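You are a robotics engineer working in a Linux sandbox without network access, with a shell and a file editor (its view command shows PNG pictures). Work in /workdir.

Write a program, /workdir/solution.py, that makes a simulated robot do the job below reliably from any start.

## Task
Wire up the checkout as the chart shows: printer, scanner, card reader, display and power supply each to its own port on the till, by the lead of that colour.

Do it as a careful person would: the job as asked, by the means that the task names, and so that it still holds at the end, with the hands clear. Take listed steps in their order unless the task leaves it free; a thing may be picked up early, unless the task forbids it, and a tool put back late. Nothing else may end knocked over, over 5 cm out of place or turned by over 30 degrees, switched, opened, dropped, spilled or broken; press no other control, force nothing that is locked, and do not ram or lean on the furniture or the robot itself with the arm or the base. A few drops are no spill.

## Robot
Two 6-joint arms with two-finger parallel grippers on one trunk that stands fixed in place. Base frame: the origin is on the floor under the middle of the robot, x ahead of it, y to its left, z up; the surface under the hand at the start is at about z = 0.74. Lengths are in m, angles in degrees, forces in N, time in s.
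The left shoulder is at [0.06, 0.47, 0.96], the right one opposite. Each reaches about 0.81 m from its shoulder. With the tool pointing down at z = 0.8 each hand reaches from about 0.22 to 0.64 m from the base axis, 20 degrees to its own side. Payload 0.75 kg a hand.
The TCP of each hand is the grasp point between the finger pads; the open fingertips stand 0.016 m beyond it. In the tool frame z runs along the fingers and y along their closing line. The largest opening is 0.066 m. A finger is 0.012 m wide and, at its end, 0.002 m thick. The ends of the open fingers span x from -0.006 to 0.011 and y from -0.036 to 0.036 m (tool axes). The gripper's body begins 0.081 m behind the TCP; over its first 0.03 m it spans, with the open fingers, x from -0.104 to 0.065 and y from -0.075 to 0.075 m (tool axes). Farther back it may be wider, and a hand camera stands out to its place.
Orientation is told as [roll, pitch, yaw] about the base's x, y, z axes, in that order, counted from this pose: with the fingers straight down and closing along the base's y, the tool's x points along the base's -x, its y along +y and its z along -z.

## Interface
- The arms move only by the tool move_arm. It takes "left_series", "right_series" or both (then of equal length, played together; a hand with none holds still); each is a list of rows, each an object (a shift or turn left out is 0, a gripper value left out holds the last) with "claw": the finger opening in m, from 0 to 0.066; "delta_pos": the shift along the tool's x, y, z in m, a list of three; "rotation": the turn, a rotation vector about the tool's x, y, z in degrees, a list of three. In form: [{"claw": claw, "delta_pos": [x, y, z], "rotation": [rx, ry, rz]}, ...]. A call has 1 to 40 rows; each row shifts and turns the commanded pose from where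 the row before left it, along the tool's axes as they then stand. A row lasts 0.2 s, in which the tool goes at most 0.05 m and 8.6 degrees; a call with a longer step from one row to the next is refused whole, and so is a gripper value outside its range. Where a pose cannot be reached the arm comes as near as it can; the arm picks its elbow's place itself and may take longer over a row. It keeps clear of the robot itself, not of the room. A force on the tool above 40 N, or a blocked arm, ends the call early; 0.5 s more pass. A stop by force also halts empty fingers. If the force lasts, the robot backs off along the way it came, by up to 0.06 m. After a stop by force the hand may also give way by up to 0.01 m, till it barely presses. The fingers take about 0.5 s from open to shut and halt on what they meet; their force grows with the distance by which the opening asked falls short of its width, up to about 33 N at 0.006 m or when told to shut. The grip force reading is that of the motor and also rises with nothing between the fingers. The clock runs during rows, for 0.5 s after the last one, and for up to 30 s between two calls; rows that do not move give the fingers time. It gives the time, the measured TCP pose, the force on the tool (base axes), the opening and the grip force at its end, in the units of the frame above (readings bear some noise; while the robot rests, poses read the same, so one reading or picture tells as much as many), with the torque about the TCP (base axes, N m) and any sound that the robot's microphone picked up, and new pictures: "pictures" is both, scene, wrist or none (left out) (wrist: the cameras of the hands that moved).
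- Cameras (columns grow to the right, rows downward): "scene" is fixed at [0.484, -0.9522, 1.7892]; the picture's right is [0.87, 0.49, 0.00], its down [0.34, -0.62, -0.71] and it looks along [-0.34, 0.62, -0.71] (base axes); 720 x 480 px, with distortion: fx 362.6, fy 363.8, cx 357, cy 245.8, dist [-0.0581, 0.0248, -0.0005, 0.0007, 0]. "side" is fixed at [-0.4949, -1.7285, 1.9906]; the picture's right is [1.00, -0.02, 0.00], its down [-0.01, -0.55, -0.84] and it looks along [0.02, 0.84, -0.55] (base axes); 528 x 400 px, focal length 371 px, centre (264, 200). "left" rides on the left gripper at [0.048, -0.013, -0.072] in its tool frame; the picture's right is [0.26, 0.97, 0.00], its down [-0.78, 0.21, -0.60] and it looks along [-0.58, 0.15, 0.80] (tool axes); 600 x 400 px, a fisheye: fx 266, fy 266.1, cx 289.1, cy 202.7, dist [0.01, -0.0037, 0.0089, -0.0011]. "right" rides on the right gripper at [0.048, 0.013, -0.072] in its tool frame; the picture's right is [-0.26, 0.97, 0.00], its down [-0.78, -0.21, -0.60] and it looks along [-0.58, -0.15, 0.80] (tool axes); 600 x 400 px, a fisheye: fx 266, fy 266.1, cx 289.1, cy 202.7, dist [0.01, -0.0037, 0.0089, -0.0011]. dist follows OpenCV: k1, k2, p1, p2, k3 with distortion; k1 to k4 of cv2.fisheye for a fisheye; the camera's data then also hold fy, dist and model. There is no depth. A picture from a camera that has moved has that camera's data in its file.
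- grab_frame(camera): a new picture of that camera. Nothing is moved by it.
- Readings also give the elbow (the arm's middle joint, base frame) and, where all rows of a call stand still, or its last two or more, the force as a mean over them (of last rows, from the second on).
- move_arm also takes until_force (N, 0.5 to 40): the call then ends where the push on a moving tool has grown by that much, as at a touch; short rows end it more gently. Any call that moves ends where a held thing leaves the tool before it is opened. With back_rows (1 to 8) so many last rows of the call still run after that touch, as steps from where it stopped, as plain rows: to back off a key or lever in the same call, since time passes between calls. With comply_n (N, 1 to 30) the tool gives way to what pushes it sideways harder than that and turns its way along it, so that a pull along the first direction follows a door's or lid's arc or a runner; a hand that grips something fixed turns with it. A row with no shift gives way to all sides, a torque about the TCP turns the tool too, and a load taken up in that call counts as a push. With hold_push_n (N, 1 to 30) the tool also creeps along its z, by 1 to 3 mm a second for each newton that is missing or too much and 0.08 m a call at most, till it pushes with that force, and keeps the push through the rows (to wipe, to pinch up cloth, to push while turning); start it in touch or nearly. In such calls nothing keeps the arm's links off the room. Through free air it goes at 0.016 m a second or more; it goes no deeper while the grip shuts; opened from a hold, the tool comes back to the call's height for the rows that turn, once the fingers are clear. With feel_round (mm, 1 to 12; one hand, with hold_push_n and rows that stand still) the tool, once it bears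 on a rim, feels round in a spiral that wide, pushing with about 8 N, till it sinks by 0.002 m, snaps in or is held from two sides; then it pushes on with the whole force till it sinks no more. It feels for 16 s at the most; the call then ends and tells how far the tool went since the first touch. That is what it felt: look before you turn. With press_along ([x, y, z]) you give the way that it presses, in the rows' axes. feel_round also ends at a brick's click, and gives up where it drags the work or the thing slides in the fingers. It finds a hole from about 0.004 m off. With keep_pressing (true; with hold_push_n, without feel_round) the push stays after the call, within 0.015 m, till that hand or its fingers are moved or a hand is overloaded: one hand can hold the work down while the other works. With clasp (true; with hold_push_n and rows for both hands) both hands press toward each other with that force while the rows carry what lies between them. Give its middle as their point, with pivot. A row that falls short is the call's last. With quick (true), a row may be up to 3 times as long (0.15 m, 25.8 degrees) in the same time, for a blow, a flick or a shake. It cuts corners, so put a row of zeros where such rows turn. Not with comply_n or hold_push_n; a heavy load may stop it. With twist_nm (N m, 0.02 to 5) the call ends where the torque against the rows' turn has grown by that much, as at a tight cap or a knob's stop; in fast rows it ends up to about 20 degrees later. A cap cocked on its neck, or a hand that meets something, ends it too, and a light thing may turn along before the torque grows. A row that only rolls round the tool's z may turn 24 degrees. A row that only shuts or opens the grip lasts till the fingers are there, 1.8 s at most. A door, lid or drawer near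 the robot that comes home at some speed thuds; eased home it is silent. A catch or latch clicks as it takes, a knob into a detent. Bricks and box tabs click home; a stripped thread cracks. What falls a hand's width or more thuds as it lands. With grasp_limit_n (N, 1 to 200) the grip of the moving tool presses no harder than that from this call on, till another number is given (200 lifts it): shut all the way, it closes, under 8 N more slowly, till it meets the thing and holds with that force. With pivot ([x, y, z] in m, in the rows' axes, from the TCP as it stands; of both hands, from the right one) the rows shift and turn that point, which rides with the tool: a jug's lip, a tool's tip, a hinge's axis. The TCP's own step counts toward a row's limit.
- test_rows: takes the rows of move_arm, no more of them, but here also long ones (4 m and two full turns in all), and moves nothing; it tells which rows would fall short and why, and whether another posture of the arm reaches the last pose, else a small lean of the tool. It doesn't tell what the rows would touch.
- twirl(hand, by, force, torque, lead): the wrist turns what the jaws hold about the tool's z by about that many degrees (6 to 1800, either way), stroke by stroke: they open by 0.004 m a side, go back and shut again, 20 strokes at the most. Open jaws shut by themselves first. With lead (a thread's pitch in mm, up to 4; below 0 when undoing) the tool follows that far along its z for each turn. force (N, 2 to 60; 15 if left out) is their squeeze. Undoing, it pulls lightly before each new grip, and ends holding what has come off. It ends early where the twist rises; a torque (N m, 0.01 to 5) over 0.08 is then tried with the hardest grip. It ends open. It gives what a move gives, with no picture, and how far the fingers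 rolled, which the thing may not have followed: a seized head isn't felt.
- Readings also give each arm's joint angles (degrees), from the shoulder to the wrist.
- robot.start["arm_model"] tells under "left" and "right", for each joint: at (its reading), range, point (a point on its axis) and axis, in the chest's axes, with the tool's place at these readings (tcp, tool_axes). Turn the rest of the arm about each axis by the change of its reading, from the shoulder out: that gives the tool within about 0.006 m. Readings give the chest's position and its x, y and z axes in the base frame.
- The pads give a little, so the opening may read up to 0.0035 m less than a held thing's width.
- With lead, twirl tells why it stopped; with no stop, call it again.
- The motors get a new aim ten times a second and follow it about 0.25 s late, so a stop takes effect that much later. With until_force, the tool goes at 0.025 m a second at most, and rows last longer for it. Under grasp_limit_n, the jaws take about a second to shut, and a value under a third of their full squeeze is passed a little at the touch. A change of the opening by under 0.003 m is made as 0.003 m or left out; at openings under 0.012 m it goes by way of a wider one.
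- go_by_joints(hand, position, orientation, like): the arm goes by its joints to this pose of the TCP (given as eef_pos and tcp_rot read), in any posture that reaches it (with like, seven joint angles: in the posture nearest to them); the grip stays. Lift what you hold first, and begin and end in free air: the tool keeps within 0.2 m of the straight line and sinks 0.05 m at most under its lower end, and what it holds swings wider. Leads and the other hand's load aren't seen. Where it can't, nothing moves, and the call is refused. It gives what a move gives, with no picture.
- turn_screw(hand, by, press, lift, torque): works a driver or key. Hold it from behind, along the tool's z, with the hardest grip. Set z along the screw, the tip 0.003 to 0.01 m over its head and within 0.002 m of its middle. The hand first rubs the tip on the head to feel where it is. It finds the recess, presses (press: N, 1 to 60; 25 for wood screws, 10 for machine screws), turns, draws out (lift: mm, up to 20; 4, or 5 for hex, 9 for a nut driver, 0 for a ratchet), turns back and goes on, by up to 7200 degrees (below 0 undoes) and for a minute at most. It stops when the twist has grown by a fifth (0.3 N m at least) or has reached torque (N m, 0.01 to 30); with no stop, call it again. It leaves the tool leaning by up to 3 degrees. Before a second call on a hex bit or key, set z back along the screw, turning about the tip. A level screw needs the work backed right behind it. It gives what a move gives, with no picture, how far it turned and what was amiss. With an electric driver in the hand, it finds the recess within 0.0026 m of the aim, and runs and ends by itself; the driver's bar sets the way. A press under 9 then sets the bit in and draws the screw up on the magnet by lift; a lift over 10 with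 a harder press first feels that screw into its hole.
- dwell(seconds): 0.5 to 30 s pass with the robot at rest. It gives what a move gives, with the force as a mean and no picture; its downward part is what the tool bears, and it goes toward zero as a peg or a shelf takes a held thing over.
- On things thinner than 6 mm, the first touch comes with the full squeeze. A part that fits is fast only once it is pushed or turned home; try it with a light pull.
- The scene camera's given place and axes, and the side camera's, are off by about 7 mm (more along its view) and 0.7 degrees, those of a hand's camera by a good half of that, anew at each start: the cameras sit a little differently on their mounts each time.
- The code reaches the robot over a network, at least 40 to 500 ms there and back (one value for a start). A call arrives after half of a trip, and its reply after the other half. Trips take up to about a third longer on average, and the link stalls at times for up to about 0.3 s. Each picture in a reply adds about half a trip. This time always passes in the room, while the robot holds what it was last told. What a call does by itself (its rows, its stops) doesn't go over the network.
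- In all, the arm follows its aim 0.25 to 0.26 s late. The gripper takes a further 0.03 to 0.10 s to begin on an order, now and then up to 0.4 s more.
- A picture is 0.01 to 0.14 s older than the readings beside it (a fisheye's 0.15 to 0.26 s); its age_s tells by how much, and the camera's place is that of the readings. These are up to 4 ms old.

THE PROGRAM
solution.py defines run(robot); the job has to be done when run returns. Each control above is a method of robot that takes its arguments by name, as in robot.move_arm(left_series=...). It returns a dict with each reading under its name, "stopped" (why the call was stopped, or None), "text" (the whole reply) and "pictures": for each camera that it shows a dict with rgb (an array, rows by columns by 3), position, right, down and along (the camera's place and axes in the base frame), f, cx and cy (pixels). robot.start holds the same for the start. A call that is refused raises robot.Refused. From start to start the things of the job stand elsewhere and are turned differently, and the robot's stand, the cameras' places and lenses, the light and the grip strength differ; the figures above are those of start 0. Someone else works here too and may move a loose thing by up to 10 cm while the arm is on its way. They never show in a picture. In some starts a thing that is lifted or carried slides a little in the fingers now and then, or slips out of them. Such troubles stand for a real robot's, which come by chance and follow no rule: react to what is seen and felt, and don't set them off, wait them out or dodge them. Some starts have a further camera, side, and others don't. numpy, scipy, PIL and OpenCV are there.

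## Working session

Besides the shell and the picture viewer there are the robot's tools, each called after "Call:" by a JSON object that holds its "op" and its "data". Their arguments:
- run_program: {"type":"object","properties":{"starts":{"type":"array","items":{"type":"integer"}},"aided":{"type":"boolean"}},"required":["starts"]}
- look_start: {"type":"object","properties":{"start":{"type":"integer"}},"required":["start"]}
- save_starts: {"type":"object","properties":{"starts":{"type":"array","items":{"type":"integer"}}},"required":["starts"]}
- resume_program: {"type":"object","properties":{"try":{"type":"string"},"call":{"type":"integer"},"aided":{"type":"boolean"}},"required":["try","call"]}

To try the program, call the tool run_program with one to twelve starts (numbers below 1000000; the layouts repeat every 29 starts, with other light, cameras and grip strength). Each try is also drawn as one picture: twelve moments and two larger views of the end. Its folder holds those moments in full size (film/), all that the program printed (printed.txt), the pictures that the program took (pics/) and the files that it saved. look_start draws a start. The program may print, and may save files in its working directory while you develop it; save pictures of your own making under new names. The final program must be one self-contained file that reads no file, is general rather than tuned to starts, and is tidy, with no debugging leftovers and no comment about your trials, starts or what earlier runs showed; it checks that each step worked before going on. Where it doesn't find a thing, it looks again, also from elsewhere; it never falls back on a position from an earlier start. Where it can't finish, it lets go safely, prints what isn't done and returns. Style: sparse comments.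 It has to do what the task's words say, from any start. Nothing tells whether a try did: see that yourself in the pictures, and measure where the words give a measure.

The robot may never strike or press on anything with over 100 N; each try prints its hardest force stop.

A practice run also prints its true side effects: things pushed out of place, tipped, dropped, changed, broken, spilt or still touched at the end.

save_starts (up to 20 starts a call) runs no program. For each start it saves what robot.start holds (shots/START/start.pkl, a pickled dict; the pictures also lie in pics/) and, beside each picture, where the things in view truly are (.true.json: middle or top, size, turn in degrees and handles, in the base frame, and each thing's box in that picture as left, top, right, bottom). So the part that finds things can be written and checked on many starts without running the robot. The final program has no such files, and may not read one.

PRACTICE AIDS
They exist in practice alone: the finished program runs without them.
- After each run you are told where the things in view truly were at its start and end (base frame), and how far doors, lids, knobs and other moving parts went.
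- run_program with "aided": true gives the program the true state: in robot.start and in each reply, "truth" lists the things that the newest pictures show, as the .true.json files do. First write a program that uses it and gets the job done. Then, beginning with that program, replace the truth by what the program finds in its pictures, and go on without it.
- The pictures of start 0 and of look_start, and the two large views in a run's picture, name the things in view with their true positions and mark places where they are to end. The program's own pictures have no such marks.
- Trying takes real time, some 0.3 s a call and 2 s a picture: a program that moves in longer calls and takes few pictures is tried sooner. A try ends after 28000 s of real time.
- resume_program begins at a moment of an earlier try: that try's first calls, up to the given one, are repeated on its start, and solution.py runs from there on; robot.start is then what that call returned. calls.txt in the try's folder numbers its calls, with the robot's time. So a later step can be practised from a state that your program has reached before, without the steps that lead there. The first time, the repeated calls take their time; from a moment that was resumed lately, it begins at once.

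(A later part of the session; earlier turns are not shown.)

```bash
cd /workdir; cat src/c_zplug.py src/d_arm.py
```

```text
# ---- Plugs ----

# In mm: the body's length, half width, half height and corner radius; the nose's length, half width and
# half height; the strain relief's length and end radii. A plug's frame sits at the foot of its nose, x forward.
SHAPES = {'grey': (30.3, 8.55, 5.05, 2.9, 8.8, 6.15, 1.1, 10, 4.2, 2.8),
          'red': (30.3, 8.58, 5.05, 2.9, 8.8, 6.15, 1.1, 10, 4.2, 2.8),
          'blue': (29.9, 7.5, 6.45, 2.5, 12.1, 5.95, 3.95, 10, 4.2, 2.8),
          'yellow': (30, 10.7, 5.55, 2.45, 8.6, 7.15, 1.5, 10, 4.2, 2.8),
          'black': (29.7, 5.8, 6, 2.3, 9.7, 2.6, 2.6, 10, 4.2, 2.8)}


def box_planes(centre, half):
    return np.c_[np.vstack([np.eye(3), -np.eye(3)]), np.r_[-np.add(centre, half), np.subtract(centre, half)]]


def box_outline(centre, half, radius, eye, counts):
    """Rows of (point, direction, normal) on the outline of a rounded box as seen from eye."""
    inner, rows = np.subtract(half, radius), []
    for axis, along in enumerate(np.eye(3)):
        others = [k for k in range(3) if k != axis]
        for signs in ((1, 1), (1, -1), (-1, 1), (-1, -1)):
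            middle = np.array(centre, float)
            middle[others] += inner[others] * signs
            out = unit(np.cross(along, middle - eye))
            out *= np.sign(out[others] @ signs)
            if (out[others] * signs >= 0).all():
                rows += [(middle + radius * out + along * inner[axis] * ((2 * k + 1) / counts[axis] - 1) * 0.95, along, out)
                         for k in range(counts[axis])]
    return rows


def corner_outline(centre, half, radius, eye):
    """The same for its corners."""
    rows = []
    for signs in lattice(*[(1, -1)] * 3):
        middle = centre + (half - radius) * signs
        ray = unit(middle - eye)
        outs = Rotation.from_rotvec(np.arange(5, 360, 20)[:, None] * DEG * ray).apply(unit(np.cross(ray, [1, 0, 0])))
        rows += [(middle + radius * out, np.cross(ray, out), out) for out in outs[(outs * signs >= 0).all(1)]]
    return rows


class Shape:
    def __init__(self, colour, sizes):
        self.colour = colour
        self.length, self.half_width, self.half_height, self.radius, self.nose, *rest = np.array(sizes) * MM
        self.nose_half, self.relief, self.relief_radii = rest[:2], rest[2], rest[3:]
        self.round = self.nose_half[0] == self.nose_half[1]
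        self.centre, self.half = (-self.length / 2, 0, 0), np.array([self.length / 2, self.half_width, self.half_height])
        self.body = box_planes(self.centre, self.half)
        self.whole = box_planes((-0.018, 0, 0), self.half + [0.014, 0.002, 0.002])

    def outline(self, eye, corners=False):
        """The plug's outline as seen from eye; the sign is -1 on the plastic and 0 on the metal."""
        body = box_outline(self.centre, self.half, self.radius, eye, (12, 6, 3) if corners else (12, 8, 3))
        if corners:
            body += corner_outline(self.centre, self.half, self.radius, eye)
        nose = box_outline((self.nose / 2, 0, 0), (self.nose / 2, *self.nose_half), 0.999 * self.nose_half[0] * self.round,
                           eye, (3, 1, 0) if self.round else (4, 6, 1))
        relief = []
        for u in np.linspace(0.15, 0.85, 5):
            middle = np.array([-self.length - u * self.relief, 0, 0])
            out = unit(np.cross([1, 0, 0], middle - eye))
            relief += [(middle + s * out * np.interp(u, (0, 1), self.relief_radii), (1, 0, 0), s * out) for s in (1, -1)]
        edges = Edges([(*row, -1) for row in body + relief] + [(*row, 0) for row in nose])
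        part = np.repeat([0, 1, 2], [len(body), len(relief), len(nose)])
        rays = edges.at - eye
        cone = box_planes((-self.length - self.relief, 0, 0), (self.relief, 3.6 * MM, 3 * MM))
        edges.clear = ~np.choose(part, [blocked(cone, eye, 2 * rays), blocked(self.body, eye, 2 * rays, (-0.8 if corners else 0.3) * MM),
                                        blocked(self.body, eye, 2 * rays, (-0.6 if corners else 0.1) * MM)])
        return edges


PLUGS = {colour: Shape(colour, sizes) for colour, sizes in SHAPES.items()}
TABLE_EDGE = -0.265
TABLE = lattice(np.arange(TABLE_EDGE + 0.01, -0.015, 0.006), np.arange(-0.55, 0.6, 0.006), [0])


def table_colour(view):
    """The bare table's colour at each pixel, as a smooth field that is fitted where the table shows."""
    points = apply(inv(view.camera), TABLE)
    points = points[view.sees(points, 3 * MM) & (np.linalg.norm(points, axis=1) < 0.12 + 1.2 * view.camera[2, 3])]
    if len(points) < 20:
        return np.full(3, view.grey.mean(), np.float32)

    def terms(uv):
        u, v = np.moveaxis(uv - middle, -1, 0) / 200
        return np.stack([1 + 0 * u, u, v, u * u, u * v, v * v], -1)

    uv = view.pixels(points)
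    middle, logs = uv.mean(0), np.log(sample(view.rgb, uv[:, None])[:, 0] + 1)
    fit = np.vstack([np.median(logs, 0), np.zeros((5, 3))])
    for bright, tinted in ((0.2, 0.04), (0.1, 0.02), (0.07, 0.015), (0.07, 0.015)):
        off = logs - terms(uv) @ fit
        weight = 1 / (1 + (off.mean(1) / bright) ** 2 + (off.std(1) / tinted) ** 2) ** 2
        weighted = terms(uv).T * weight
        fit = np.linalg.solve(weighted @ terms(uv) + np.diag([0, 1, 1, 2, 2, 2]), weighted @ logs)
    height, width = view.grey.shape
    grid = lattice(np.linspace(10, width - 10, 30), np.linspace(10, height - 10, 20)).clip(uv.min(0), uv.max(0))
    return cv2.resize(np.exp(terms(grid) @ fit).reshape(20, 30, 3).astype(np.float32), (width, height))


def likeness(view, colour):
    """How much each pixel looks like a lead of this colour: about 0 for the bare table, 1 for the lead."""
    if view.relative is None:
        view.relative = view.rgb / table_colour(view)
    red, green, blue = np.moveaxis(view.relative, -1, 0)
    value = view.relative.max(-1) + 0.03
    if colour == 'grey':
        tint = cv2.GaussianBlur((blue - (red + green) / 2) / value / 0.055, (0, 0), 0.7)
        plain = np.clip((value - 0.22) / 0.12, 0, 1) * np.clip(3 - np.abs(red - green) / value / 0.03, 0, 1)
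        return np.clip(np.minimum(tint, 4.5 - tint), -0.3, 1.2) * plain
    if colour == 'black':
        return np.clip((0.7 - value) / 0.25, 0, 1) * np.clip(2 - np.ptp(view.relative, axis=-1) / 0.08, 0, 1)
    lead = {'red': red - 1.6 * green, 'yellow': np.minimum(0.8 * red, green) - blue, 'blue': blue - green}[colour]
    return np.clip(lead / value / 0.3, 0, 1)


def plug_edges(view, like, edges, pose, reach, faint):
    """Like View.find_edges, for colour edges at which the likeness falls off outward."""
    uv, normal, grid, steps, _ = view.across(edges, pose, reach + 2)
    colours, alike = sample(view.rgb, grid).mean(2), sample(like, grid).mean(2)
    rise = np.linalg.norm(colours[:, 2:] - colours[:, :-2], axis=-1)
    plastic = edges.sign[:, None] < 0
    if faint:
        rise = np.where(plastic, 0.4 * rise + 60 * (alike[:, :-2] - alike[:, 2:]), rise)
    fall = np.where(plastic, np.clip(2 * (alike[:, :-8] - alike[:, 8:]), 0, 1), 1)
    offset, strength = best_peak(rise[:, 2:-2], steps[4:-4], reach, fall)
    return uv + offset[:, None] * normal, normal, strength


def track_plug(view, like, shape, pose, spread, reaches=(5, 3, 2)):
    """Refines a plug's pose (camera frame) on its outline. Gives it, and the edges met and looked for."""
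    x, middle = np.zeros(6), shift(-shape.length / 2)
    before, after = pose @ middle, inv(middle)
    for reach in reaches:
        pose = before @ twist(x * UNIT) @ after
        edges = shape.outline(inv(pose)[:3, 3])
        uv, normal, strength = plug_edges(view, like, edges, pose, reach, shape.colour == 'grey')
        visible = edges.clear & view.sees(apply(pose, edges.at), 0.2 * MM)
        use = visible & (strength > 4)
        if use.sum() < 12:
            return pose, 0, max(visible.sum(), 1)
        x, r, _ = robust_fit(
            lambda x: view.misfit(apply(before @ twist(x * UNIT) @ after, edges.at[use]), uv[use], normal[use]),
            x, spread, max(reach / 6, 0.4))
    return before @ twist(x * UNIT) @ after, np.sum(np.abs(r) < 0.9), visible.sum()


def search_plug(view, like, shape, pose, shifts, turns):
    """Among turns (twists about its middle) and shifts of a pose (camera frame), where a plug shows best."""
    middle, best = shift(-shape.length / 2), (-np.inf, pose)
    gap = 2 * np.linalg.norm(pose[:3, 3]) / view.focal[0]
    for turn in turns:
        turned = pose @ middle @ twist(turn) @ inv(middle)
        edges = shape.outline(inv(turned)[:3, 3])
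        use = edges.clear & (edges.sign < 0)
        inner, outer = (sample(like, view.pixels(apply(turned, edges.at[use] + s * edges.out[use] + shifts[:, None])))
                        for s in (-gap, gap))
        score = (inner - outer).mean(1)
        if score.max() > best[0]:
            best = score.max(), turned @ shift(*shifts[score.argmax()])
    return best


def crests(view):
    """The picture's gradient tensor, scaled to about 1 along the crest of any edge, faint or strong."""
    dx, dy = (cv2.Sobel(view.rgb, -1, *order) / 8 for order in ((1, 0), (0, 1)))
    tensor = np.stack([dx * dx, dx * dy, dy * dy], -1).mean(2)
    steepest = cv2.dilate(np.sqrt(tensor[..., 0] + tensor[..., 2]), cv2.getStructuringElement(cv2.MORPH_ELLIPSE, (5, 5)))
    return tensor / (steepest[..., None] + 2) ** 2


def outline_scores(view, crest, shape, pose, shifts):
    """How well a plug's outline lies on edges, for each shift of this pose (camera frame)."""
    edges = shape.outline(inv(pose)[:3, 3], True)
    use = edges.clear & view.sees(apply(pose, edges.at), 0)
    u, v = view.across(edges, pose, 1)[1][use].T
    tensor = sample(crest, view.pixels(apply(pose, edges.at[use]) + shifts[:, None]))
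    return np.sum(np.sqrt(np.sum(tensor * np.c_[u * u, 2 * u * v, v * v], -1).clip(0, 1)) - 0.3, 1)


def fit_held(view, shape, held):
    """Where a plug sits between the pads (tool frame), given where it was; and how well its outline shows there."""
    mount, crest = view.arm.mount, crests(view)
    middle, pitch = apply(held, shape.centre) * [1, 0, 1], np.arctan2(-held[2, 0], -held[0, 0])
    ray = unit((middle - mount[:3, 3]) * [1, 0, 1])

    def placed(move, tilt):
        return frame(DOWN @ rot_y(tilt * DEG - pitch), middle + move) @ shift(shape.length / 2)

    moves, tilts = lattice(np.arange(-7, 7.1, 1 / 3), np.arange(-8, 8.1)) @ [ray[::-1] * [1, 0, -1], ray] * MM, np.arange(-20, 21, 2)
    scores = np.array([outline_scores(view, crest, shape, inv(mount) @ placed(0, tilt), moves @ mount[:3, :3]) for tilt in tilts])
    along, _, up = (moves @ held[:3, :3]).T / MM
    odds = scores - 1.5 * np.log(1 + (along / 2) ** 2 + up ** 2 + (tilts[:, None] / 3) ** 2)
    weights = np.exp((odds - odds.max()) / 0.3)
    weights /= weights.sum()
    return placed(weights.sum(0) @ moves, weights.sum(1) @ tilts), np.sum(weights * scores)


# ---- The arms ----

COMPLIANCE = np.array([0.8, 0.17, 0.24, 0.7, 0.36, 4]) * DEG
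LONGEST_LAG = 0.067

# The devices as boxes: front x, middle y, half width, height.
DEVICES = np.array([(0, 345, 57, 100), (20, 345, 50, 140), (0, 195, 34, 67), (8, 195, 35, 140), (0, 0, 119, 67),
                    (0, -185, 36, 80), (30, -185, 36, 125), (0, -290, 37, 67), (50, -290, 68, 210),
                    (0, -385, 29, 67)]) * MM
# The front and the top of the robot's own mounting plate, in the base frame.
PLATE = (0.181, 0.826)


def skin(*lines):
    """Points along these lines (mm) on one half of the hand."""
    return np.vstack([np.linspace(a, b, 6) for line in lines for a, b in zip(line, line[1:])]) * MM


FINGER_SKIN = skin([(-1, 2, 15), (-24, 27, -54), (-24, 42, -81)], [(9, 2, 16), (18, 22, -30), (27, 29, -45), (19, 42, -81)])
HAND_SKIN = skin([(-104, 0, -81), (-104, 23, -81), (-30, 23, -81)], [(30, 30, -81), (65, 30, -65), (65, 0, -65)],
                 [(-9, 30, -62), (-9, 76, -62), (16, 76, -62), (16, 76, -92), (-9, 76, -92)])


class Trouble(Exception):
    """A step did not work."""


class Arm:
    """One arm. The motors' readings are corrected by what its camera has measured."""

    def __init__(self, robot, name, side, sounds):
        self.robot, self.name, self.side, self.sounds, self.obstacles = robot, name, side, sounds, DEVICES
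        self.mount = frame(orthonormal([[0.2567 * side, 0.9665, 0], [-0.776, 0.2062 * side, -0.596],
                                        [-0.5761, 0.1529 * side, 0.803]]), [0.0482, -0.0129 * side, -0.0728])
        self.row = shift(0.495, 0.035, 0.74)
        self.zeros, self.flange, self.trim = np.zeros(6), np.eye(4), np.eye(4)
        self.take(robot.start)
        self.command, self.lead, self.astray = self.reading, np.zeros(6), True
        self.shape = self.held = None

    def take(self, reply):
        turn = Rotation.from_euler('xyz', reply[self.name + '_tcp_rot'], degrees=True).as_matrix()
        self.reading = frame(turn @ DOWN, reply[self.name + '_eef_pos'])
        self.q = np.delete(reply[self.name + '_joint angles'], 2) * DEG
        self.opening = reply[self.name + '_opening']
        self.force = np.array(reply[self.name + '_wrist_force'])
        self.sounds += [sound for sound in ('snap', 'pop') if sound in str(reply.get('heard'))]

    def corrected(self, q, reading, zeros):
        return forward(self.side, q + zeros) @ inv(forward(self.side, q)) @ reading

    def pose(self):
        return inv(self.row) @ self.corrected(self.q, self.reading, self.zeros) @ self.flange @ self.trim

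    def joints_for(self, pose):
        return inverse(self.side, self.row @ pose @ inv(self.flange @ self.trim)) - self.zeros

    def margins(self, pose):
        """The room that a pose leaves to the stretched arm, the straight wrist and the roll's stop; 1 is plenty."""
        q = self.joints_for(pose) / DEG
        return (min((q[2] - 26) / 25, (67 - q[1]) / 8), min((q[4] - 12) / 15, (115 - abs(q[3])) / 20),
                (168 - abs(q[5])) / 15)

    def ease(self, *poses):
        return min(min(1, *self.margins(pose)) for pose in poses)

    def gaps(self, pose, opening):
        """How far the hand stays from the obstacles and from the mounting plate, and its body from the table."""
        half = np.vstack([FINGER_SKIN + [0, opening / 2, 0], HAND_SKIN])
        points = apply(pose, np.vstack([half, half * [1, -1, 1]]))
        (x, y, z), (front, middle, half_width, top) = points.T[:, :, None], self.obstacles.T
        return (np.maximum(np.maximum(front - x, z - top), np.abs(y - middle) - half_width).min() + 3 * MM,
                (apply(self.row, points)[:, ::2] - PLATE).max(1).min(), z[np.tile(half[:, 2] < -0.025, 2)].min() - 0.008)

    def clearance(self, pose, opening):
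        return min(self.gaps(pose, opening))

    def sag(self, q):
        """How far each joint hangs off its aim, and the half width of its friction's dead band."""
        load = weight_torques(self.side, q)
        hang = load * [0, 0.165, 0.12, 0.6, 0.6, 0]
        band = np.abs(load) * [0, 0.135, 0.17, 0, 0, 0] + [0.12, 0, 0, 0.2, 0.2, 0.1]
        return hang * DEG, band * DEG

    def call(self, control, **arguments):
        try:
            reply = control(**arguments)
        except self.robot.Refused as refusal:
            raise Trouble(str(refusal))
        self.take(reply)
        if reply['stopped']:
            self.command, self.astray = forward(self.side, self.q - self.sag(self.q)[0]), True
            raise Trouble(reply['stopped'])
        return reply

    def play(self, rows, **options):
        return self.call(self.robot.move_arm, **{self.name + '_series': rows}, **options)

    def send(self, aims, claw=None):
        """Plays joint aims as rows; long steps are split."""
        rows = []
        for q in aims:
            target = forward(self.side, q)
            step = untwist(inv(self.command) @ target)
            parts = int(max(np.linalg.norm(step[:3]) / 0.048, np.linalg.norm(step[3:]) / (8.3 * DEG))) + 1
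            for pose in [between(self.command, target, (i + 1) / parts) for i in range(parts)]:
                step, self.command = untwist(inv(self.command) @ pose), pose
                rows.append({'delta_pos': step[:3].tolist(), 'rotation': (step[3:] / DEG).tolist()})
        if claw is not None:
            rows[0]['claw'] = float(claw)
        for first in range(0, len(rows), 40):
            self.play(rows[first:first + 40])

    def jump(self, pose):
        """Goes by the joints, through free air; this also fixes the commanded pose."""
        q = self.joints_for(pose)
        target = forward(self.side, q - self.sag(q)[0])
        angles = Rotation.from_matrix(target[:3, :3] @ DOWN).as_euler('xyz', degrees=True)
        self.call(self.robot.go_by_joints, hand=self.name, position=target[:3, 3].tolist(), orientation=angles.tolist(),
                  like=np.insert(q / DEG, 2, 0).tolist())
        self.command, self.astray = target, False

    def follow(self, poses, claw=None):
        """One row to each pose, leading every joint by its friction, and then letting it rest."""
        aims, way, before = [], np.zeros(6), self.q
        for q in map(self.joints_for, poses):
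            hang, band = self.sag(q)
            way = np.clip(way + (q - before) / (0.15 * DEG), -1, 1)
            aims.append(q - hang + way * band)
            before = q
        self.send(aims + [aims[-1], q - hang], claw)
        self.astray |= np.linalg.norm((self.pose() - poses[-1])[:3, 3]) > 6 * MM

    def line(self, start, goal, step):
        gap = untwist(inv(start) @ goal)
        count = int(max(np.linalg.norm(gap[:3]) / step, np.linalg.norm(gap[3:]) / (7.5 * DEG))) + 1
        return [between(start, goal, (i + 1) / count) for i in range(count)]

    def move(self, goal, step=0.04, claw=None):
        self.follow(self.line(self.pose(), goal, step), claw)

    def spelled(self, pose):
        """Position and angles of a pose, with the yaw counted the way round that the roll joint takes."""
        q, (pitch, yaw, lean) = self.joints_for(pose), hand_angles(pose)
        rolled = self.side * (q[5] + q[3] * np.cos(q[4]) - q[0]) / DEG
        return np.r_[pose[:3, 3], pitch, rolled + wrap(yaw - rolled), lean]

    def travel(self, goal, step=0.04, claw=None):
        """Goes to goal on a way that is bent to stay in easy reach and clear of the obstacles."""
        first, last = self.spelled(self.pose()), self.spelled(goal)
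        count = int(max(np.linalg.norm((last - first)[:3]) / step, np.linalg.norm((last - first)[3:]) / 7)) + 1
        shoulder = apply(inv(self.row), [0.06, 0.47 * self.side, 0.96])
        room = 0.012 if self.shape is None else 0.035
        path = []
        for way in np.linspace(first, last, count + 1)[1:-1]:
            for _ in range(60):
                pose = hand_pose(way[:3], *way[3:])
                (elbow, wrist, _), (ahead, behind, _) = self.margins(pose), self.gaps(pose, max(self.opening, claw or 0))
                if elbow < -0.1:
                    way[:2] += 3 * MM * unit(shoulder[:2] - way[:2])
                elif wrist < 0.1 and way[3] < 15:
                    way[3] += 1
                elif ahead < room:
                    way[0] -= 3 * MM
                elif behind < 0.012:
                    way[2] += 3 * MM
                else:
                    break
            path.append(pose)
        self.follow(path + [goal], claw)
        if self.astray and self.ease(goal) > 0:
            self.jump(goal)

    def pressing_aim(self, pose, point, force):
        q = self.joints_for(pose)
        torques = jacobian(self.side, q, (self.row @ pose @ point)[:3, 3])[:3].T @ self.row[:3, :3] @ force
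        return q - self.sag(q)[0] + self.lead + COMPLIANCE * torques

    def advance(self, pose, point, force=(0, 0, 0)):
        """One step to pose, pressing with a point of the hand. The joints keep the lead that they have needed.

        A command far ahead of the hand counts as a blocked arm, so a hard push leans toward the arm's stiff direction.
        """
        force = np.array(force, float)
        for _ in range(60):
            aim = self.pressing_aim(pose, point, force)
            if np.linalg.norm((forward(self.side, aim) - self.reading)[:3, 3]) < LONGEST_LAG:
                break
            force -= np.sign(force[0]) * np.array([0.1, 0.3 * self.side, 0])
        self.send([aim, aim])
        return force

    def relax(self):
        self.lead = np.zeros(6)
        self.advance(self.pose(), np.eye(4))

    def learn(self, pose, gain):
        self.lead += gain * (self.joints_for(pose) - self.joints_for(self.pose()))

    def grip(self, claw):
        self.play([{'claw': float(claw)}])

    def look(self):
        return View(self.play([{}], pictures='wrist')['pictures'][self.name], self)


def calibrate(arms, sightings):
    """Fits the row's place and each arm's true joint zeros to the camera poses that the row has shown."""
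    spread = np.r_[50, 100, 2, 3, np.tile([1.2, 0.5, 0.5, 3, 2, 2.5, 0.7, 0.7, 0.8, 0.2, 0.2, 0.1], len(arms))]

    def unpack(x):
        row = frame(rot_z(x[3] * DEG), x[:3] * MM + [0.495, 0.035, 0.74])
        return row, {arm: (part[:6] * DEG, twist(part[6:] * UNIT)) for arm, part in zip(arms, x[4:].reshape(-1, 12))}

    def residuals(x):
        row, parts = unpack(x)
        out = [x / spread]
        for view, weight in sightings:
            zeros, flange = parts[view.arm]
            camera = view.arm.corrected(view.q, view.reading, zeros) @ flange @ view.arm.mount
            out.append(weight @ (untwist(inv(row @ view.camera) @ camera) / UNIT))
        return np.concatenate(out)

    x = np.zeros(len(spread))
    for step in range(5):
        r, jac = linearise(lambda d: residuals(x + d), len(x))
        misfit = np.sum(r[len(x):].reshape(-1, 6) ** 2, 1)
        weight = np.r_[np.ones(len(x)), np.repeat(1 / (1 + misfit / 20 * (step > 1)), 6)]
        x -= np.linalg.solve(jac.T * weight @ jac, jac.T * weight @ r)
    row, parts = unpack(x)
    for arm in arms:
        arm.row, (arm.zeros, arm.flange), arm.trim = row, parts[arm], np.eye(4)
    return misfit
```

```bash
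cd /workdir; cat src/d_find.py src/e_plan.py
```

```text
# ---- Loose plugs and cables ----

CELL = 1.5 * MM
PLACES = np.stack(np.meshgrid(np.arange(TABLE_EDGE, 0.05, CELL), np.arange(-0.555, 0.7, CELL)), -1)
BRIGHT = ('red', 'blue', 'yellow')
FAINTNESS = {'grey': 0.55}
CLEAR, DOUBTFUL = 2.2, 1.7
Found = namedtuple('Found', 'quality pose')


def lying(shape, x, y, degrees, rolled=0, dip=0):
    """A plug that rests on the table with its middle above x, y."""
    turn = rot_z(degrees * DEG) @ rot_y(dip * DEG) @ rot_x(rolled * DEG)
    return frame(turn, (x, y, np.abs(turn[2]) @ shape.half)) @ shift(shape.length / 2)


def middle_of(shape, plug):
    return apply(plug, shape.centre)


def unrolled(plug):
    return plug @ frame(rot_x(-np.arctan2(plug[2, 1], plug[2, 2])))


def roll_of(shape, plug):
    """How far a plug is rolled from lying flat; it fits with either face up, and a round one with any."""
    period = 90 if shape.round else 180
    return (np.arctan2(plug[2, 1], plug[2, 2]) / DEG + period / 2) % period - period / 2


def on_its_side(plug):
    return bool(abs(plug[2, 2]) < 0.7)


def settle(view, like, shape, plug, spread):
    """Fits a lying plug's outline near this pose. Gives the pose, and the edges met and looked for."""
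    level, steps = plug[:3, :3].T @ rot_z(heading(plug) * DEG), np.arange(-3, 3.1) * MM
    _, pose = search_plug(view, like, shape, inv(view.camera) @ plug, lattice(steps, steps, [0]) @ level.T,
                          [np.r_[0, 0, 0, level[:, 2] * a * DEG] for a in (-8, -4, 0, 4, 8)])
    pose, met, sought = track_plug(view, like, shape, pose, np.ravel(np.reshape(spread, (2, 3)) @ np.abs(level.T)), (4, 3, 2))
    return view.camera @ pose, met, sought


def examine(view, shape, plug):
    """From a close picture: how a plug lies, also when it is rolled or dips, and how well its outline shows."""
    like, eye = likeness(view, shape.colour), view.camera[:3, 3]

    def resting(plug, rolled, dip, lift=0):
        ray, height = middle_of(shape, plug) - eye, middle_of(shape, lying(shape, 0, 0, 0, rolled, dip))[2] + lift
        return shift(z=lift) @ lying(shape, *(eye + ray * (height - eye[2]) / ray[2])[:2], heading(plug), rolled, dip)

    def showing(plug):
        pose = inv(view.camera) @ plug
        edges = shape.outline(inv(pose)[:3, 3])
        uv, normal, strength = plug_edges(view, like, edges, pose, 2, shape.colour == 'grey')
        good = strength / (strength + 4) * np.exp(-0.8 * view.misfit(apply(pose, edges.at), uv, normal) ** 2)
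        visible = edges.clear & view.sees(apply(pose, edges.at), 0.2 * MM)
        return sum(weight * good[part].sum() / max(part.sum(), least) for weight, least, part in (
            (0.7, 25, visible & (edges.sign < 0)), (0.3, 4, visible & (edges.sign == 0))))

    rolls = (-30, 0, 30) if shape.round else range(-80, 91, 20)
    starts = [resting(plug, rolled, 0) for rolled in rolls] + [resting(plug, 0, 15), resting(plug, 0, -15)]
    starts.append(resting(plug @ frame(rot_z(np.pi), (-shape.length, 0, 0)), 0, 0))
    fits = [settle(view, like, shape, start, (2, 2, 2, 5, 3, 3))[0] for start in starts]
    plug = max(fits, key=lambda fit: showing(fit) - 0.02 * abs(np.sin(roll_of(shape, fit) * DEG)))
    lift = middle_of(shape, plug)[2] - np.abs(plug[2, :3]) @ shape.half
    return resting(plug, roll_of(shape, plug), -np.arcsin(plug[2, 0]) / DEG, max(lift - 3 * MM, 0)), showing(plug)


def turned(points, degrees):
    """Level points turned by each of these angles."""
    return (points @ [1, 1j] * np.exp(1j * DEG * np.asarray(degrees))[..., None])[..., None].view(float)


def read_map(image, places, corner=PLACES[0, 0], outside=0):
    return sample(np.pad(image, 1, constant_values=outside), np.atleast_2d((places[..., :2] - corner) / CELL) + 1)


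def in_device(shape, plug):
    x, y, _ = apply(plug, lattice([-shape.length, 0], [-5 * MM, 5 * MM], [0])).T[:, :, None]
    return np.any((x > DEVICES[:, 0] + 2 * MM) & (np.abs(y - DEVICES[:, 1]) < DEVICES[:, 2] - 2 * MM))


def same_plug(shape, a, b):
    along, across, _ = np.abs(apply(inv(frame(rot_z(heading(a) * DEG), middle_of(shape, a))), middle_of(shape, b)))
    return along < 26 * MM and across < shape.half_width + 2 * MM


def distinct(shape, plugs):
    kept = []
    for plug in sorted(plugs, key=lambda plug: -plug.quality):
        if not any(same_plug(shape, other.pose, plug.pose) for other in kept):
            kept.append(plug)
    return kept


class Ground:
    """A picture laid flat on the table: where it is in sight, and how much each place looks like each lead."""

    def __init__(self, view, solids):
        self.view, eye = view, view.camera[:3, 3]
        self.rows = np.abs(PLACES[:, 0, 1] - eye[1]) < 0.21
        self.places = PLACES[self.rows]
        x, y = np.moveaxis(self.places, -1, 0)
        points = np.stack([x, y, 4 * MM + 0 * x], -1)
        in_camera = apply(inv(view.camera), points)
        seen = view.sees(in_camera[::2, ::2]) & (np.linalg.norm(in_camera[::2, ::2], axis=-1) < 0.03 + 1.4 * eye[2])
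        for solid in solids:
            seen &= ~blocked(solid, eye, points[::2, ::2] - eye, 1.5 * MM)
        self.seen = cv2.resize(seen.astype(np.float32), x.shape[::-1], interpolation=cv2.INTER_NEAREST)
        self.alike = {colour: likeness(view, colour) for colour in PLUGS}
        self.leads = {colour: sample(like, view.pixels(in_camera)).clip(0, 1) * self.seen for colour, like in self.alike.items()}
        self.leads['grey'] *= (1 - cv2.dilate(self.leads['blue'], np.ones((3, 3)))) * (1 - self.leads['black'])
        self.leads['black'][x > -6 * MM] = 0

    def shown(self, colour, places, unseen):
        """How much these places look like the lead; where they are hidden, also by another lead, the value unseen."""
        seen = self.seen * np.min([1 - self.leads[other] for other in BRIGHT if other != colour], 0)
        return read_map(self.leads[colour] * seen + unseen * (1 - seen), places, self.places[0, 0], unseen)

    def shape_score(self, shape, middles, headings, half_width):
        """How much a body with a tail and bare surroundings shows at each middle (rows) and heading (columns)."""
        def mean(xs, ys, unseen):
            zone = turned(lattice(np.multiply(xs, MM), ys), headings)
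            return self.shown(shape.colour, middles[:, None, None] + zone, unseen).mean(-1)

        inner, outer = half_width - 2 * MM, half_width + np.array([3, 4.5]) * MM
        body = [mean(np.add(x, (-3, 0, 3)), (-inner, 0, inner), 0.45) for x in (-9, 0, 9)]
        flanks = [mean(np.arange(-12, 13, 4), side * outer, 0.3) for side in (1, -1)]
        front = mean((20, 23, 26), np.array([-4, 0, 4]) * MM, 0.2)
        shoulders = mean((-20, -23, -26), np.array([-6.5, 6.5]) * MM, 0.2)
        tail = mean((-17, -20, -23, -26, -29), [0], 0.6)
        return (0.5 * (np.min(body, 0) + np.mean(body, 0)) - 0.4 * np.min(flanks, 0) - 0.15 * np.max(flanks, 0)
                - 0.35 * front - 0.2 * shoulders + 0.35 * tail)

    def looks(self, shape, plug):
        """How much the picture shows an even top, a metal nose and a tail of the lead's colour at this pose."""
        view, side, faint = self.view, on_its_side(plug), FAINTNESS.get(shape.colour, 0)
        level = inv(view.camera) @ frame(rot_z(heading(plug) * DEG) @ rot_y(-np.arcsin(plug[2, 0])), plug[:3, 3])
        middle = np.array([-1, 0, 1]) * MM
        top, nose, tail = (view.pixels(apply(level, lattice(np.multiply(xs, MM), ys, [z])))[:, None] for xs, ys, z in (
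            (np.arange(-27, -2, 2), np.linspace(-1, 1, 5) * (shape.half[1 + side] - 2.8 * MM), shape.half[2 - side]),
            ((4, 6, 8), middle, shape.nose_half[1 - side]), ((-33, -36, -39), middle, 2.5 * MM)))
        light = np.log(sample(view.relative, top).max(-1) + 0.03)
        glint = np.log(sample(view.relative, nose).max() + 0.03) - light.mean()
        top, nose, tail = (sample(self.alike[shape.colour], uv).clip(0, 1).mean() for uv in (top, nose, tail))
        looks = 0.5 * top + 0.3 * tail - 0.3 * nose - min(light.std(), 0.3) - (0.05 + 0.4 * faint) * side
        if shape.colour == 'black':
            looks += 0.5 * min(glint - 0.6, 0) + 0.5 * min(light.mean() + 1.15, 0) - light.std()
        return looks + faint

    def plugs(self, shape):
        """The plugs of this colour that lie in the picture; a clear one has a quality of about 2.7."""
        blob = cv2.GaussianBlur(self.leads[shape.colour], (0, 0), 2.2)
        middles = self.places[(blob > 0.42) & (self.places[..., 0] < 0.03)][:3000]
        headings, found, give = np.arange(0, 360, 12), [], 0.15 / self.view.camera[2, 3]
        if not len(middles):
            return found
        scores = np.max([self.shape_score(shape, middles, headings, half) for half in shape.half[1:]], 0)
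        for _ in range(8):
            i, j = np.unravel_index(scores.argmax(), scores.shape)
            if scores[i, j] < 0.7 - FAINTNESS.get(shape.colour, 0) / 4:
                break
            for rolled in (0,) if shape.round else (0, 90):
                plug, met, sought = settle(self.view, self.alike[shape.colour], shape,
                                           lying(shape, *middles[i], headings[j], rolled), (3, 3, 0.6 * give, 2 * give, give, 4))
                found.append(Found(met / max(sought, 35) + scores[i, j] + self.looks(shape, plug), plug))
            along, across = np.abs(turned(middles - middles[i], -headings[j])).T
            scores[np.ix_((along < 10 * MM) & (across < 6 * MM), np.abs(wrap(headings - headings[j])) < 50)] = 0
        return distinct(shape, [plug for plug in found if plug.quality > 1.5 and not in_device(shape, plug.pose)])


class Table:
    """What was last seen on the table: a map of each lead, and its loose plugs."""

    def __init__(self):
        self.leads = {colour: np.zeros(PLACES.shape[:2], np.float32) for colour in PLUGS}
        self.plugs, self.doubts = {colour: [] for colour in PLUGS}, {colour: [] for colour in PLUGS}

    def update(self, ground):
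        for colour, shape in PLUGS.items():
            self.leads[colour][ground.rows] += ground.seen * (ground.leads[colour] - self.leads[colour][ground.rows])
            new = [Found(quality - 0.3 * sum(same_plug(shape, pose, other) for other in self.doubts[colour]), pose)
                   for quality, pose in ground.plugs(shape)]
            spine = lattice(np.linspace(-0.04, 0.01, 6), [-0.006, 0.006], [0])
            old = [plug for plug in self.plugs[colour]
                   if read_map(ground.seen, apply(plug.pose, spine), ground.places[0, 0]).min() < 0.5]
            self.plugs[colour] = distinct(shape, new + old)

    def forget(self, pose):
        for plugs in self.plugs.values():
            plugs[:] = [plug for plug in plugs if np.linalg.norm((plug.pose - pose)[:2, 3]) > 0.01]

    def doubt(self, colour, pose):
        """What looks like a plug there counts for less from now on."""
        self.doubts[colour].append(pose)
        self.forget(pose)

    def taken(self, *but):
        """A map of the places on which a lead lies."""
        return np.max([np.clip(2 * lead - 0.5, 0, 1) for colour, lead in self.leads.items() if colour not in but], 0)

    def strands(self, colour):
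        """Places on the middle line of a lead's cable, and its headings there."""
        lead = cv2.GaussianBlur(self.leads[colour], (0, 0), 1.5)
        xx, yy, xy = (cv2.GaussianBlur(cv2.Sobel(lead, -1, *order) / 4, (0, 0), 1.5) for order in ((2, 0), (0, 2), (1, 1)))
        ridge = np.hypot(xx - yy, 2 * xy)
        thin = cv2.blur(lead, (11, 11)) < 0.75 * lead
        on = thin & (xx + yy < -0.03) & (ridge > -0.7 * (xx + yy)) & (lead > 0.85 * cv2.dilate(lead, np.ones((3, 3))))
        on &= PLACES[..., 0] < -0.02
        return PLACES[on], 0.5 * np.arctan2(2 * xy, xx - yy)[on] / DEG


# ---- Plans ----

FINGERTIP, TIP_HALF_WIDTH = np.array([4.2, 0, 15.3]) * MM, 4.8 * MM
CABLE = Shape('cable', (0, 2.2, 2.2, 2.2, 0, 0, 0, 0, 0, 0))
FREE_END, LEG = 0.09, 0.24
# A hold: the hand's pitch against the plug, its lean about it, its turn (0 or 180) and its place along it.
Hold = namedtuple('Hold', 'arm pitch lean turn along', defaults=(0, 0, 0))
Plan = namedtuple('Plan', 'merit shape pose hold drop')
NO_PLAN = Plan(-np.inf, None, None, None, None)


def best(plans):
    return max(plans, key=lambda plan: plan.merit, default=NO_PLAN)


def seat(socket):
    return shift(0, SOCKET_Y[socket], SOCKET_Z)


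def skew(shape, pose, hold):
    return roll_of(shape, pose) - hold.lean


def breadth(shape, degrees):
    """How wide a thing is between the pads when it is skewed by this much."""
    return 2 * shape.half[1:] @ np.abs([np.cos(degrees * DEG), np.sin(degrees * DEG)]) if shape.length else 2 * shape.radius


def squared(pose, hold):
    """The thing's pose once the pads have turned it square to them."""
    return unrolled(pose) @ frame(rot_x(hold.lean * DEG))


def grasp_pose(shape, pose, hold, height=0):
    """The hand's pose with its fingertips beside a lying thing, as deep as the table lets them; or that much above it."""
    square = squared(pose, hold)
    hand = square @ hand_pose((hold.along - shape.length / 2, 0, 0), hold.pitch, hold.turn) @ shift(*-FINGERTIP)
    wide = breadth(shape, skew(shape, pose, hold)) / 2 + 5 * MM
    corners = apply(hand, FINGERTIP + lattice([-TIP_HALF_WIDTH, TIP_HALF_WIDTH], [-wide, wide], [0]))
    floor = max(2 - abs(hold.lean) / 20, 0.5) * MM if shape.length else 0
    deepest = TIP_HALF_WIDTH * abs(np.sin(hold.pitch * DEG)) - shape.half_height + floor
    return shift(*square[:3, 2] * (max((floor - corners[:, 2].min()) / square[2, 2], deepest) + height)) @ hand


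def held_pose(shape, pose, hold):
    return inv(grasp_pose(shape, pose, hold)) @ squared(pose, hold)


def ease_of_grasp(shape, pose, hold):
    grasp = grasp_pose(shape, pose, hold)
    ease = hold.arm.ease(grasp, shift(z=0.06) @ grasp)
    if ease > 0:
        ease = min(ease, hold.arm.clearance(grasp, breadth(shape, skew(shape, pose, hold)) + 12 * MM) / (8 * MM))
    return ease


def ease_of_insertion(arm, held, socket):
    home = seat(socket) @ inv(held)
    ease = arm.ease(home, shift(-0.04) @ home)
    return min(ease, arm.clearance(home, 0.02) / (6 * MM)) if ease > -0.5 else ease


def merit(shape, pose, hold, ease):
    if ease <= 0:
        return -np.inf
    awry = min(abs(skew(shape, pose, hold)), 20) / 40 + abs(hold.lean) / 150
    return np.sqrt(ease) - awry - abs(hold.pitch + 25) / 80 - hold.turn / 900 - 25 * abs(hold.along)


class Planner:
    """Finds ways to bring a plug to one socket, given where the lead's other end is. Boldness gives chance a say."""

    def __init__(self, arms, table, socket, other_end, random, boldness):
        self.arms, self.table, self.other_end, self.random, self.boldness = arms, table, other_end, random, boldness
        self.shape = shape = PLUGS[SOCKET_LEAD[socket]]
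        holds = [Hold(arm, pitch, along=along * MM) for arm in arms for pitch in range(-40, -9, 5) for along in (0, -5, 5)]
        eases = [ease_of_insertion(hold.arm, held_pose(shape, lying(shape, 0, 0, 0), hold), socket) for hold in holds]
        self.takers = [(hold, ease) for hold, ease in zip(holds, eases) if ease > 0]

    def chance(self):
        return self.random.random() * self.boldness

    def crowding(self, shape, pose, along):
        """How much of the fingers' room beside a thing is taken by cables and plugs."""
        level = frame(rot_z(heading(pose) * DEG), middle_of(shape, pose))
        wide = breadth(shape, roll_of(shape, pose)) / 2

        def zone(*gaps):
            aside = wide + np.array(gaps) * MM
            return apply(level, lattice(along + np.arange(-6, 7, 1.5) * MM, np.r_[aside, -aside], [0]))

        cables = read_map(self.table.taken(self.shape.colour), zone(1, 2.5, 4, 5.5, 7)).mean()
        own = read_map(self.table.taken(), zone(5, 7)).mean()
        plugs = any((np.abs(apply(inv(other), zone(2, 5)) - body.centre)[:, :2] < body.half[:2]).all(1).any()
                    for colour, body in PLUGS.items() for quality, other in self.table.plugs[colour]
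                    if quality > CLEAR and not (body is shape and same_plug(shape, pose, other)))
        return cables + own / 3 + plugs / 2

    def holds(self, shape, pose, pairs):
        """Plans to take a thing in each of these holds, which come with a bound on their ease."""
        crowds = {along: self.crowding(shape, pose, along) for along in {hold.along for hold, _ in pairs}}
        return [Plan(merit(shape, pose, hold, min(ease, ease_of_grasp(shape, pose, hold))) - 3 * crowds[hold.along]
                     + self.chance() / 2, shape, pose, hold, None) for hold, ease in pairs]

    def direct(self, plug):
        """A hold in which the plug can go straight into the socket."""
        rolled = roll_of(self.shape, plug)
        give = 18 if self.shape.half_width < 1.3 * self.shape.half_height else 11
        leans = {np.clip(rolled * (abs(rolled) > 5), -38, 38) + step for step in (0, -give / 2, give / 2, 1 - give, give - 1)}
        return best(self.holds(self.shape, plug, [(hold._replace(lean=lean), ease) for hold, ease in self.takers for lean in leans
                                                  if abs(lean) <= 38 and abs(lean - rolled) <= give + 2]))

    def handiness(self, plug):
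        """How well a plug at this spot could be taken to the socket, even if it springs round a little."""
        turns = [plug @ frame(rot_z(degrees * DEG)) for degrees in (0, -25, 25)]
        eases = [max([min(ease, ease_of_grasp(self.shape, pose, hold)) for hold, ease in self.takers
                      if not hold.along and hold.pitch % 10], default=0) for pose in turns]
        return np.sqrt(np.clip(eases, 0, 1)).mean() if eases[0] > 0 else -np.inf

    def spots(self, shape, pose):
        """Places to lay a thing on, each with its cost and the pose that the plug will have; the cheapest come first."""
        taken, ahead, here = self.table.taken(), FREE_END * (shape is CABLE), middle_of(shape, pose)[:2]
        footprint = lattice(np.arange(-30, 28, 3), np.arange(-18, 19, 3)) * MM
        twisted = abs(roll_of(shape, pose)) > 30 and not shape.round
        spots = []
        for *place, degrees in lattice(np.arange(-0.2, -0.05, 0.02), np.arange(-0.42, 0.43, 0.03), np.arange(-90, 91, 30)):
            plug = lying(self.shape, *(place + turned(np.array([ahead, 0]), degrees)[0]), degrees)
            way = np.linalg.norm(place - here)
            cost = 4 * abs(plug[0, 3] + 0.11) + abs(wrap(degrees - heading(pose))) / 600 + way + self.chance()
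            if self.other_end is not None:
                chord = place - self.other_end
                span = np.linalg.norm(chord)
                if span > (max(np.linalg.norm(here - self.other_end), 0.15) if ahead else 0.38):
                    continue
                natural = np.sign(chord[1]) * np.arcsin(span / (2 * LEG)) / DEG
                cost += twisted * (5 * abs(span - 0.33) + abs(degrees - natural) / 60 - way)
            if ahead or twisted:
                cost += 8 * max(FREE_END - way, 0)
            cost += 4 * read_map(taken, middle_of(self.shape, plug)[:2] + turned(footprint, degrees)).mean()
            spots.append((cost, (*place, degrees), plug))
        return sorted(spots, key=lambda entry: entry[0])

    def relay(self, shape, pose):
        """A hold, and a bare spot to lay the thing on from which the plug can be taken to the socket."""
        rolled = roll_of(shape, pose) * (shape is not CABLE)
        upright = np.clip(rolled - 90 * round(rolled / 90), -20, 20)
        choices = ((0, -12, 12), (0, -12, 12), (0, 180), (0,)) if shape is CABLE else (
            (-25, -35, -12, 0), upright + np.array([0, -7, 7, -14, 14]), (0, 180), (0, -8 * MM, 8 * MM))
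        givers = self.holds(shape, pose, [(Hold(*choice), 1) for choice in product(self.arms, *choices)])
        givers, plan = sorted((giver for giver in givers if giver.merit > -9), key=lambda giver: -giver.merit)[:16], NO_PLAN
        for cost, spot, plug in self.spots(shape, pose) if givers else ():
            if givers[0].merit + 1 - cost < plan.merit:
                break
            taking = self.handiness(plug) - cost
            for giver in givers:
                if taking + giver.merit > plan.merit:
                    hold = giver.hold._replace(lean=0)
                    laid = lying(shape, *spot, skew(shape, pose, giver.hold))
                    ease = ease_of_grasp(shape, laid, hold)
                    if ease > 0:
                        drop = unrolled(laid) @ inv(held_pose(shape, pose, giver.hold))
                        plan = best([plan, giver._replace(merit=taking + giver.merit + np.sqrt(ease) - 1, drop=drop)])
        return plan

    def for_plug(self, plug):
        plan = self.direct(plug)
        if plan.merit < 0:
            relay = self.relay(self.shape, plug)
            plan = best([plan, relay._replace(merit=relay.merit / 3 - 0.6)])
        return plan

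    def tug(self, plug):
        """A way to move a plug by its cable. Without a plug in sight, the cable is taken where it gets out of sight."""
        places, headings = self.table.strands(self.shape.colour)
        if len(places) < 10:
            return NO_PLAN
        if plug is not None:
            end = apply(plug, (-0.04, 0, 0))[:2]
        else:
            ends = places[places[:, 0] < TABLE_EDGE + 0.012]
            ends = ends if len(ends) and self.chance() < 0.3 else places
            away = np.linalg.norm(ends - (places.mean(0) if self.other_end is None else self.other_end), axis=1)
            end = ends[np.argmax(away * [1 + self.chance() for _ in away])]
        grips = []
        for place, degrees in zip(places[::3], headings[::3]):
            ahead, aside = turned(end - place, -degrees)[0]
            pose = lying(CABLE, *place, degrees + 180 * (ahead < 0))
            cost = 15 * abs(abs(ahead) - 0.035) + 25 * abs(aside) + 4 * self.crowding(CABLE, pose, 0) + self.chance()
            if place[0] > TABLE_EDGE + 0.012:
                grips.append((cost, pose))
        for _, pose in sorted(grips, key=lambda grip: grip[0])[:60:4]:
            plan = self.relay(CABLE, pose)
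            if plan.hold:
                return plan
        return NO_PLAN
```

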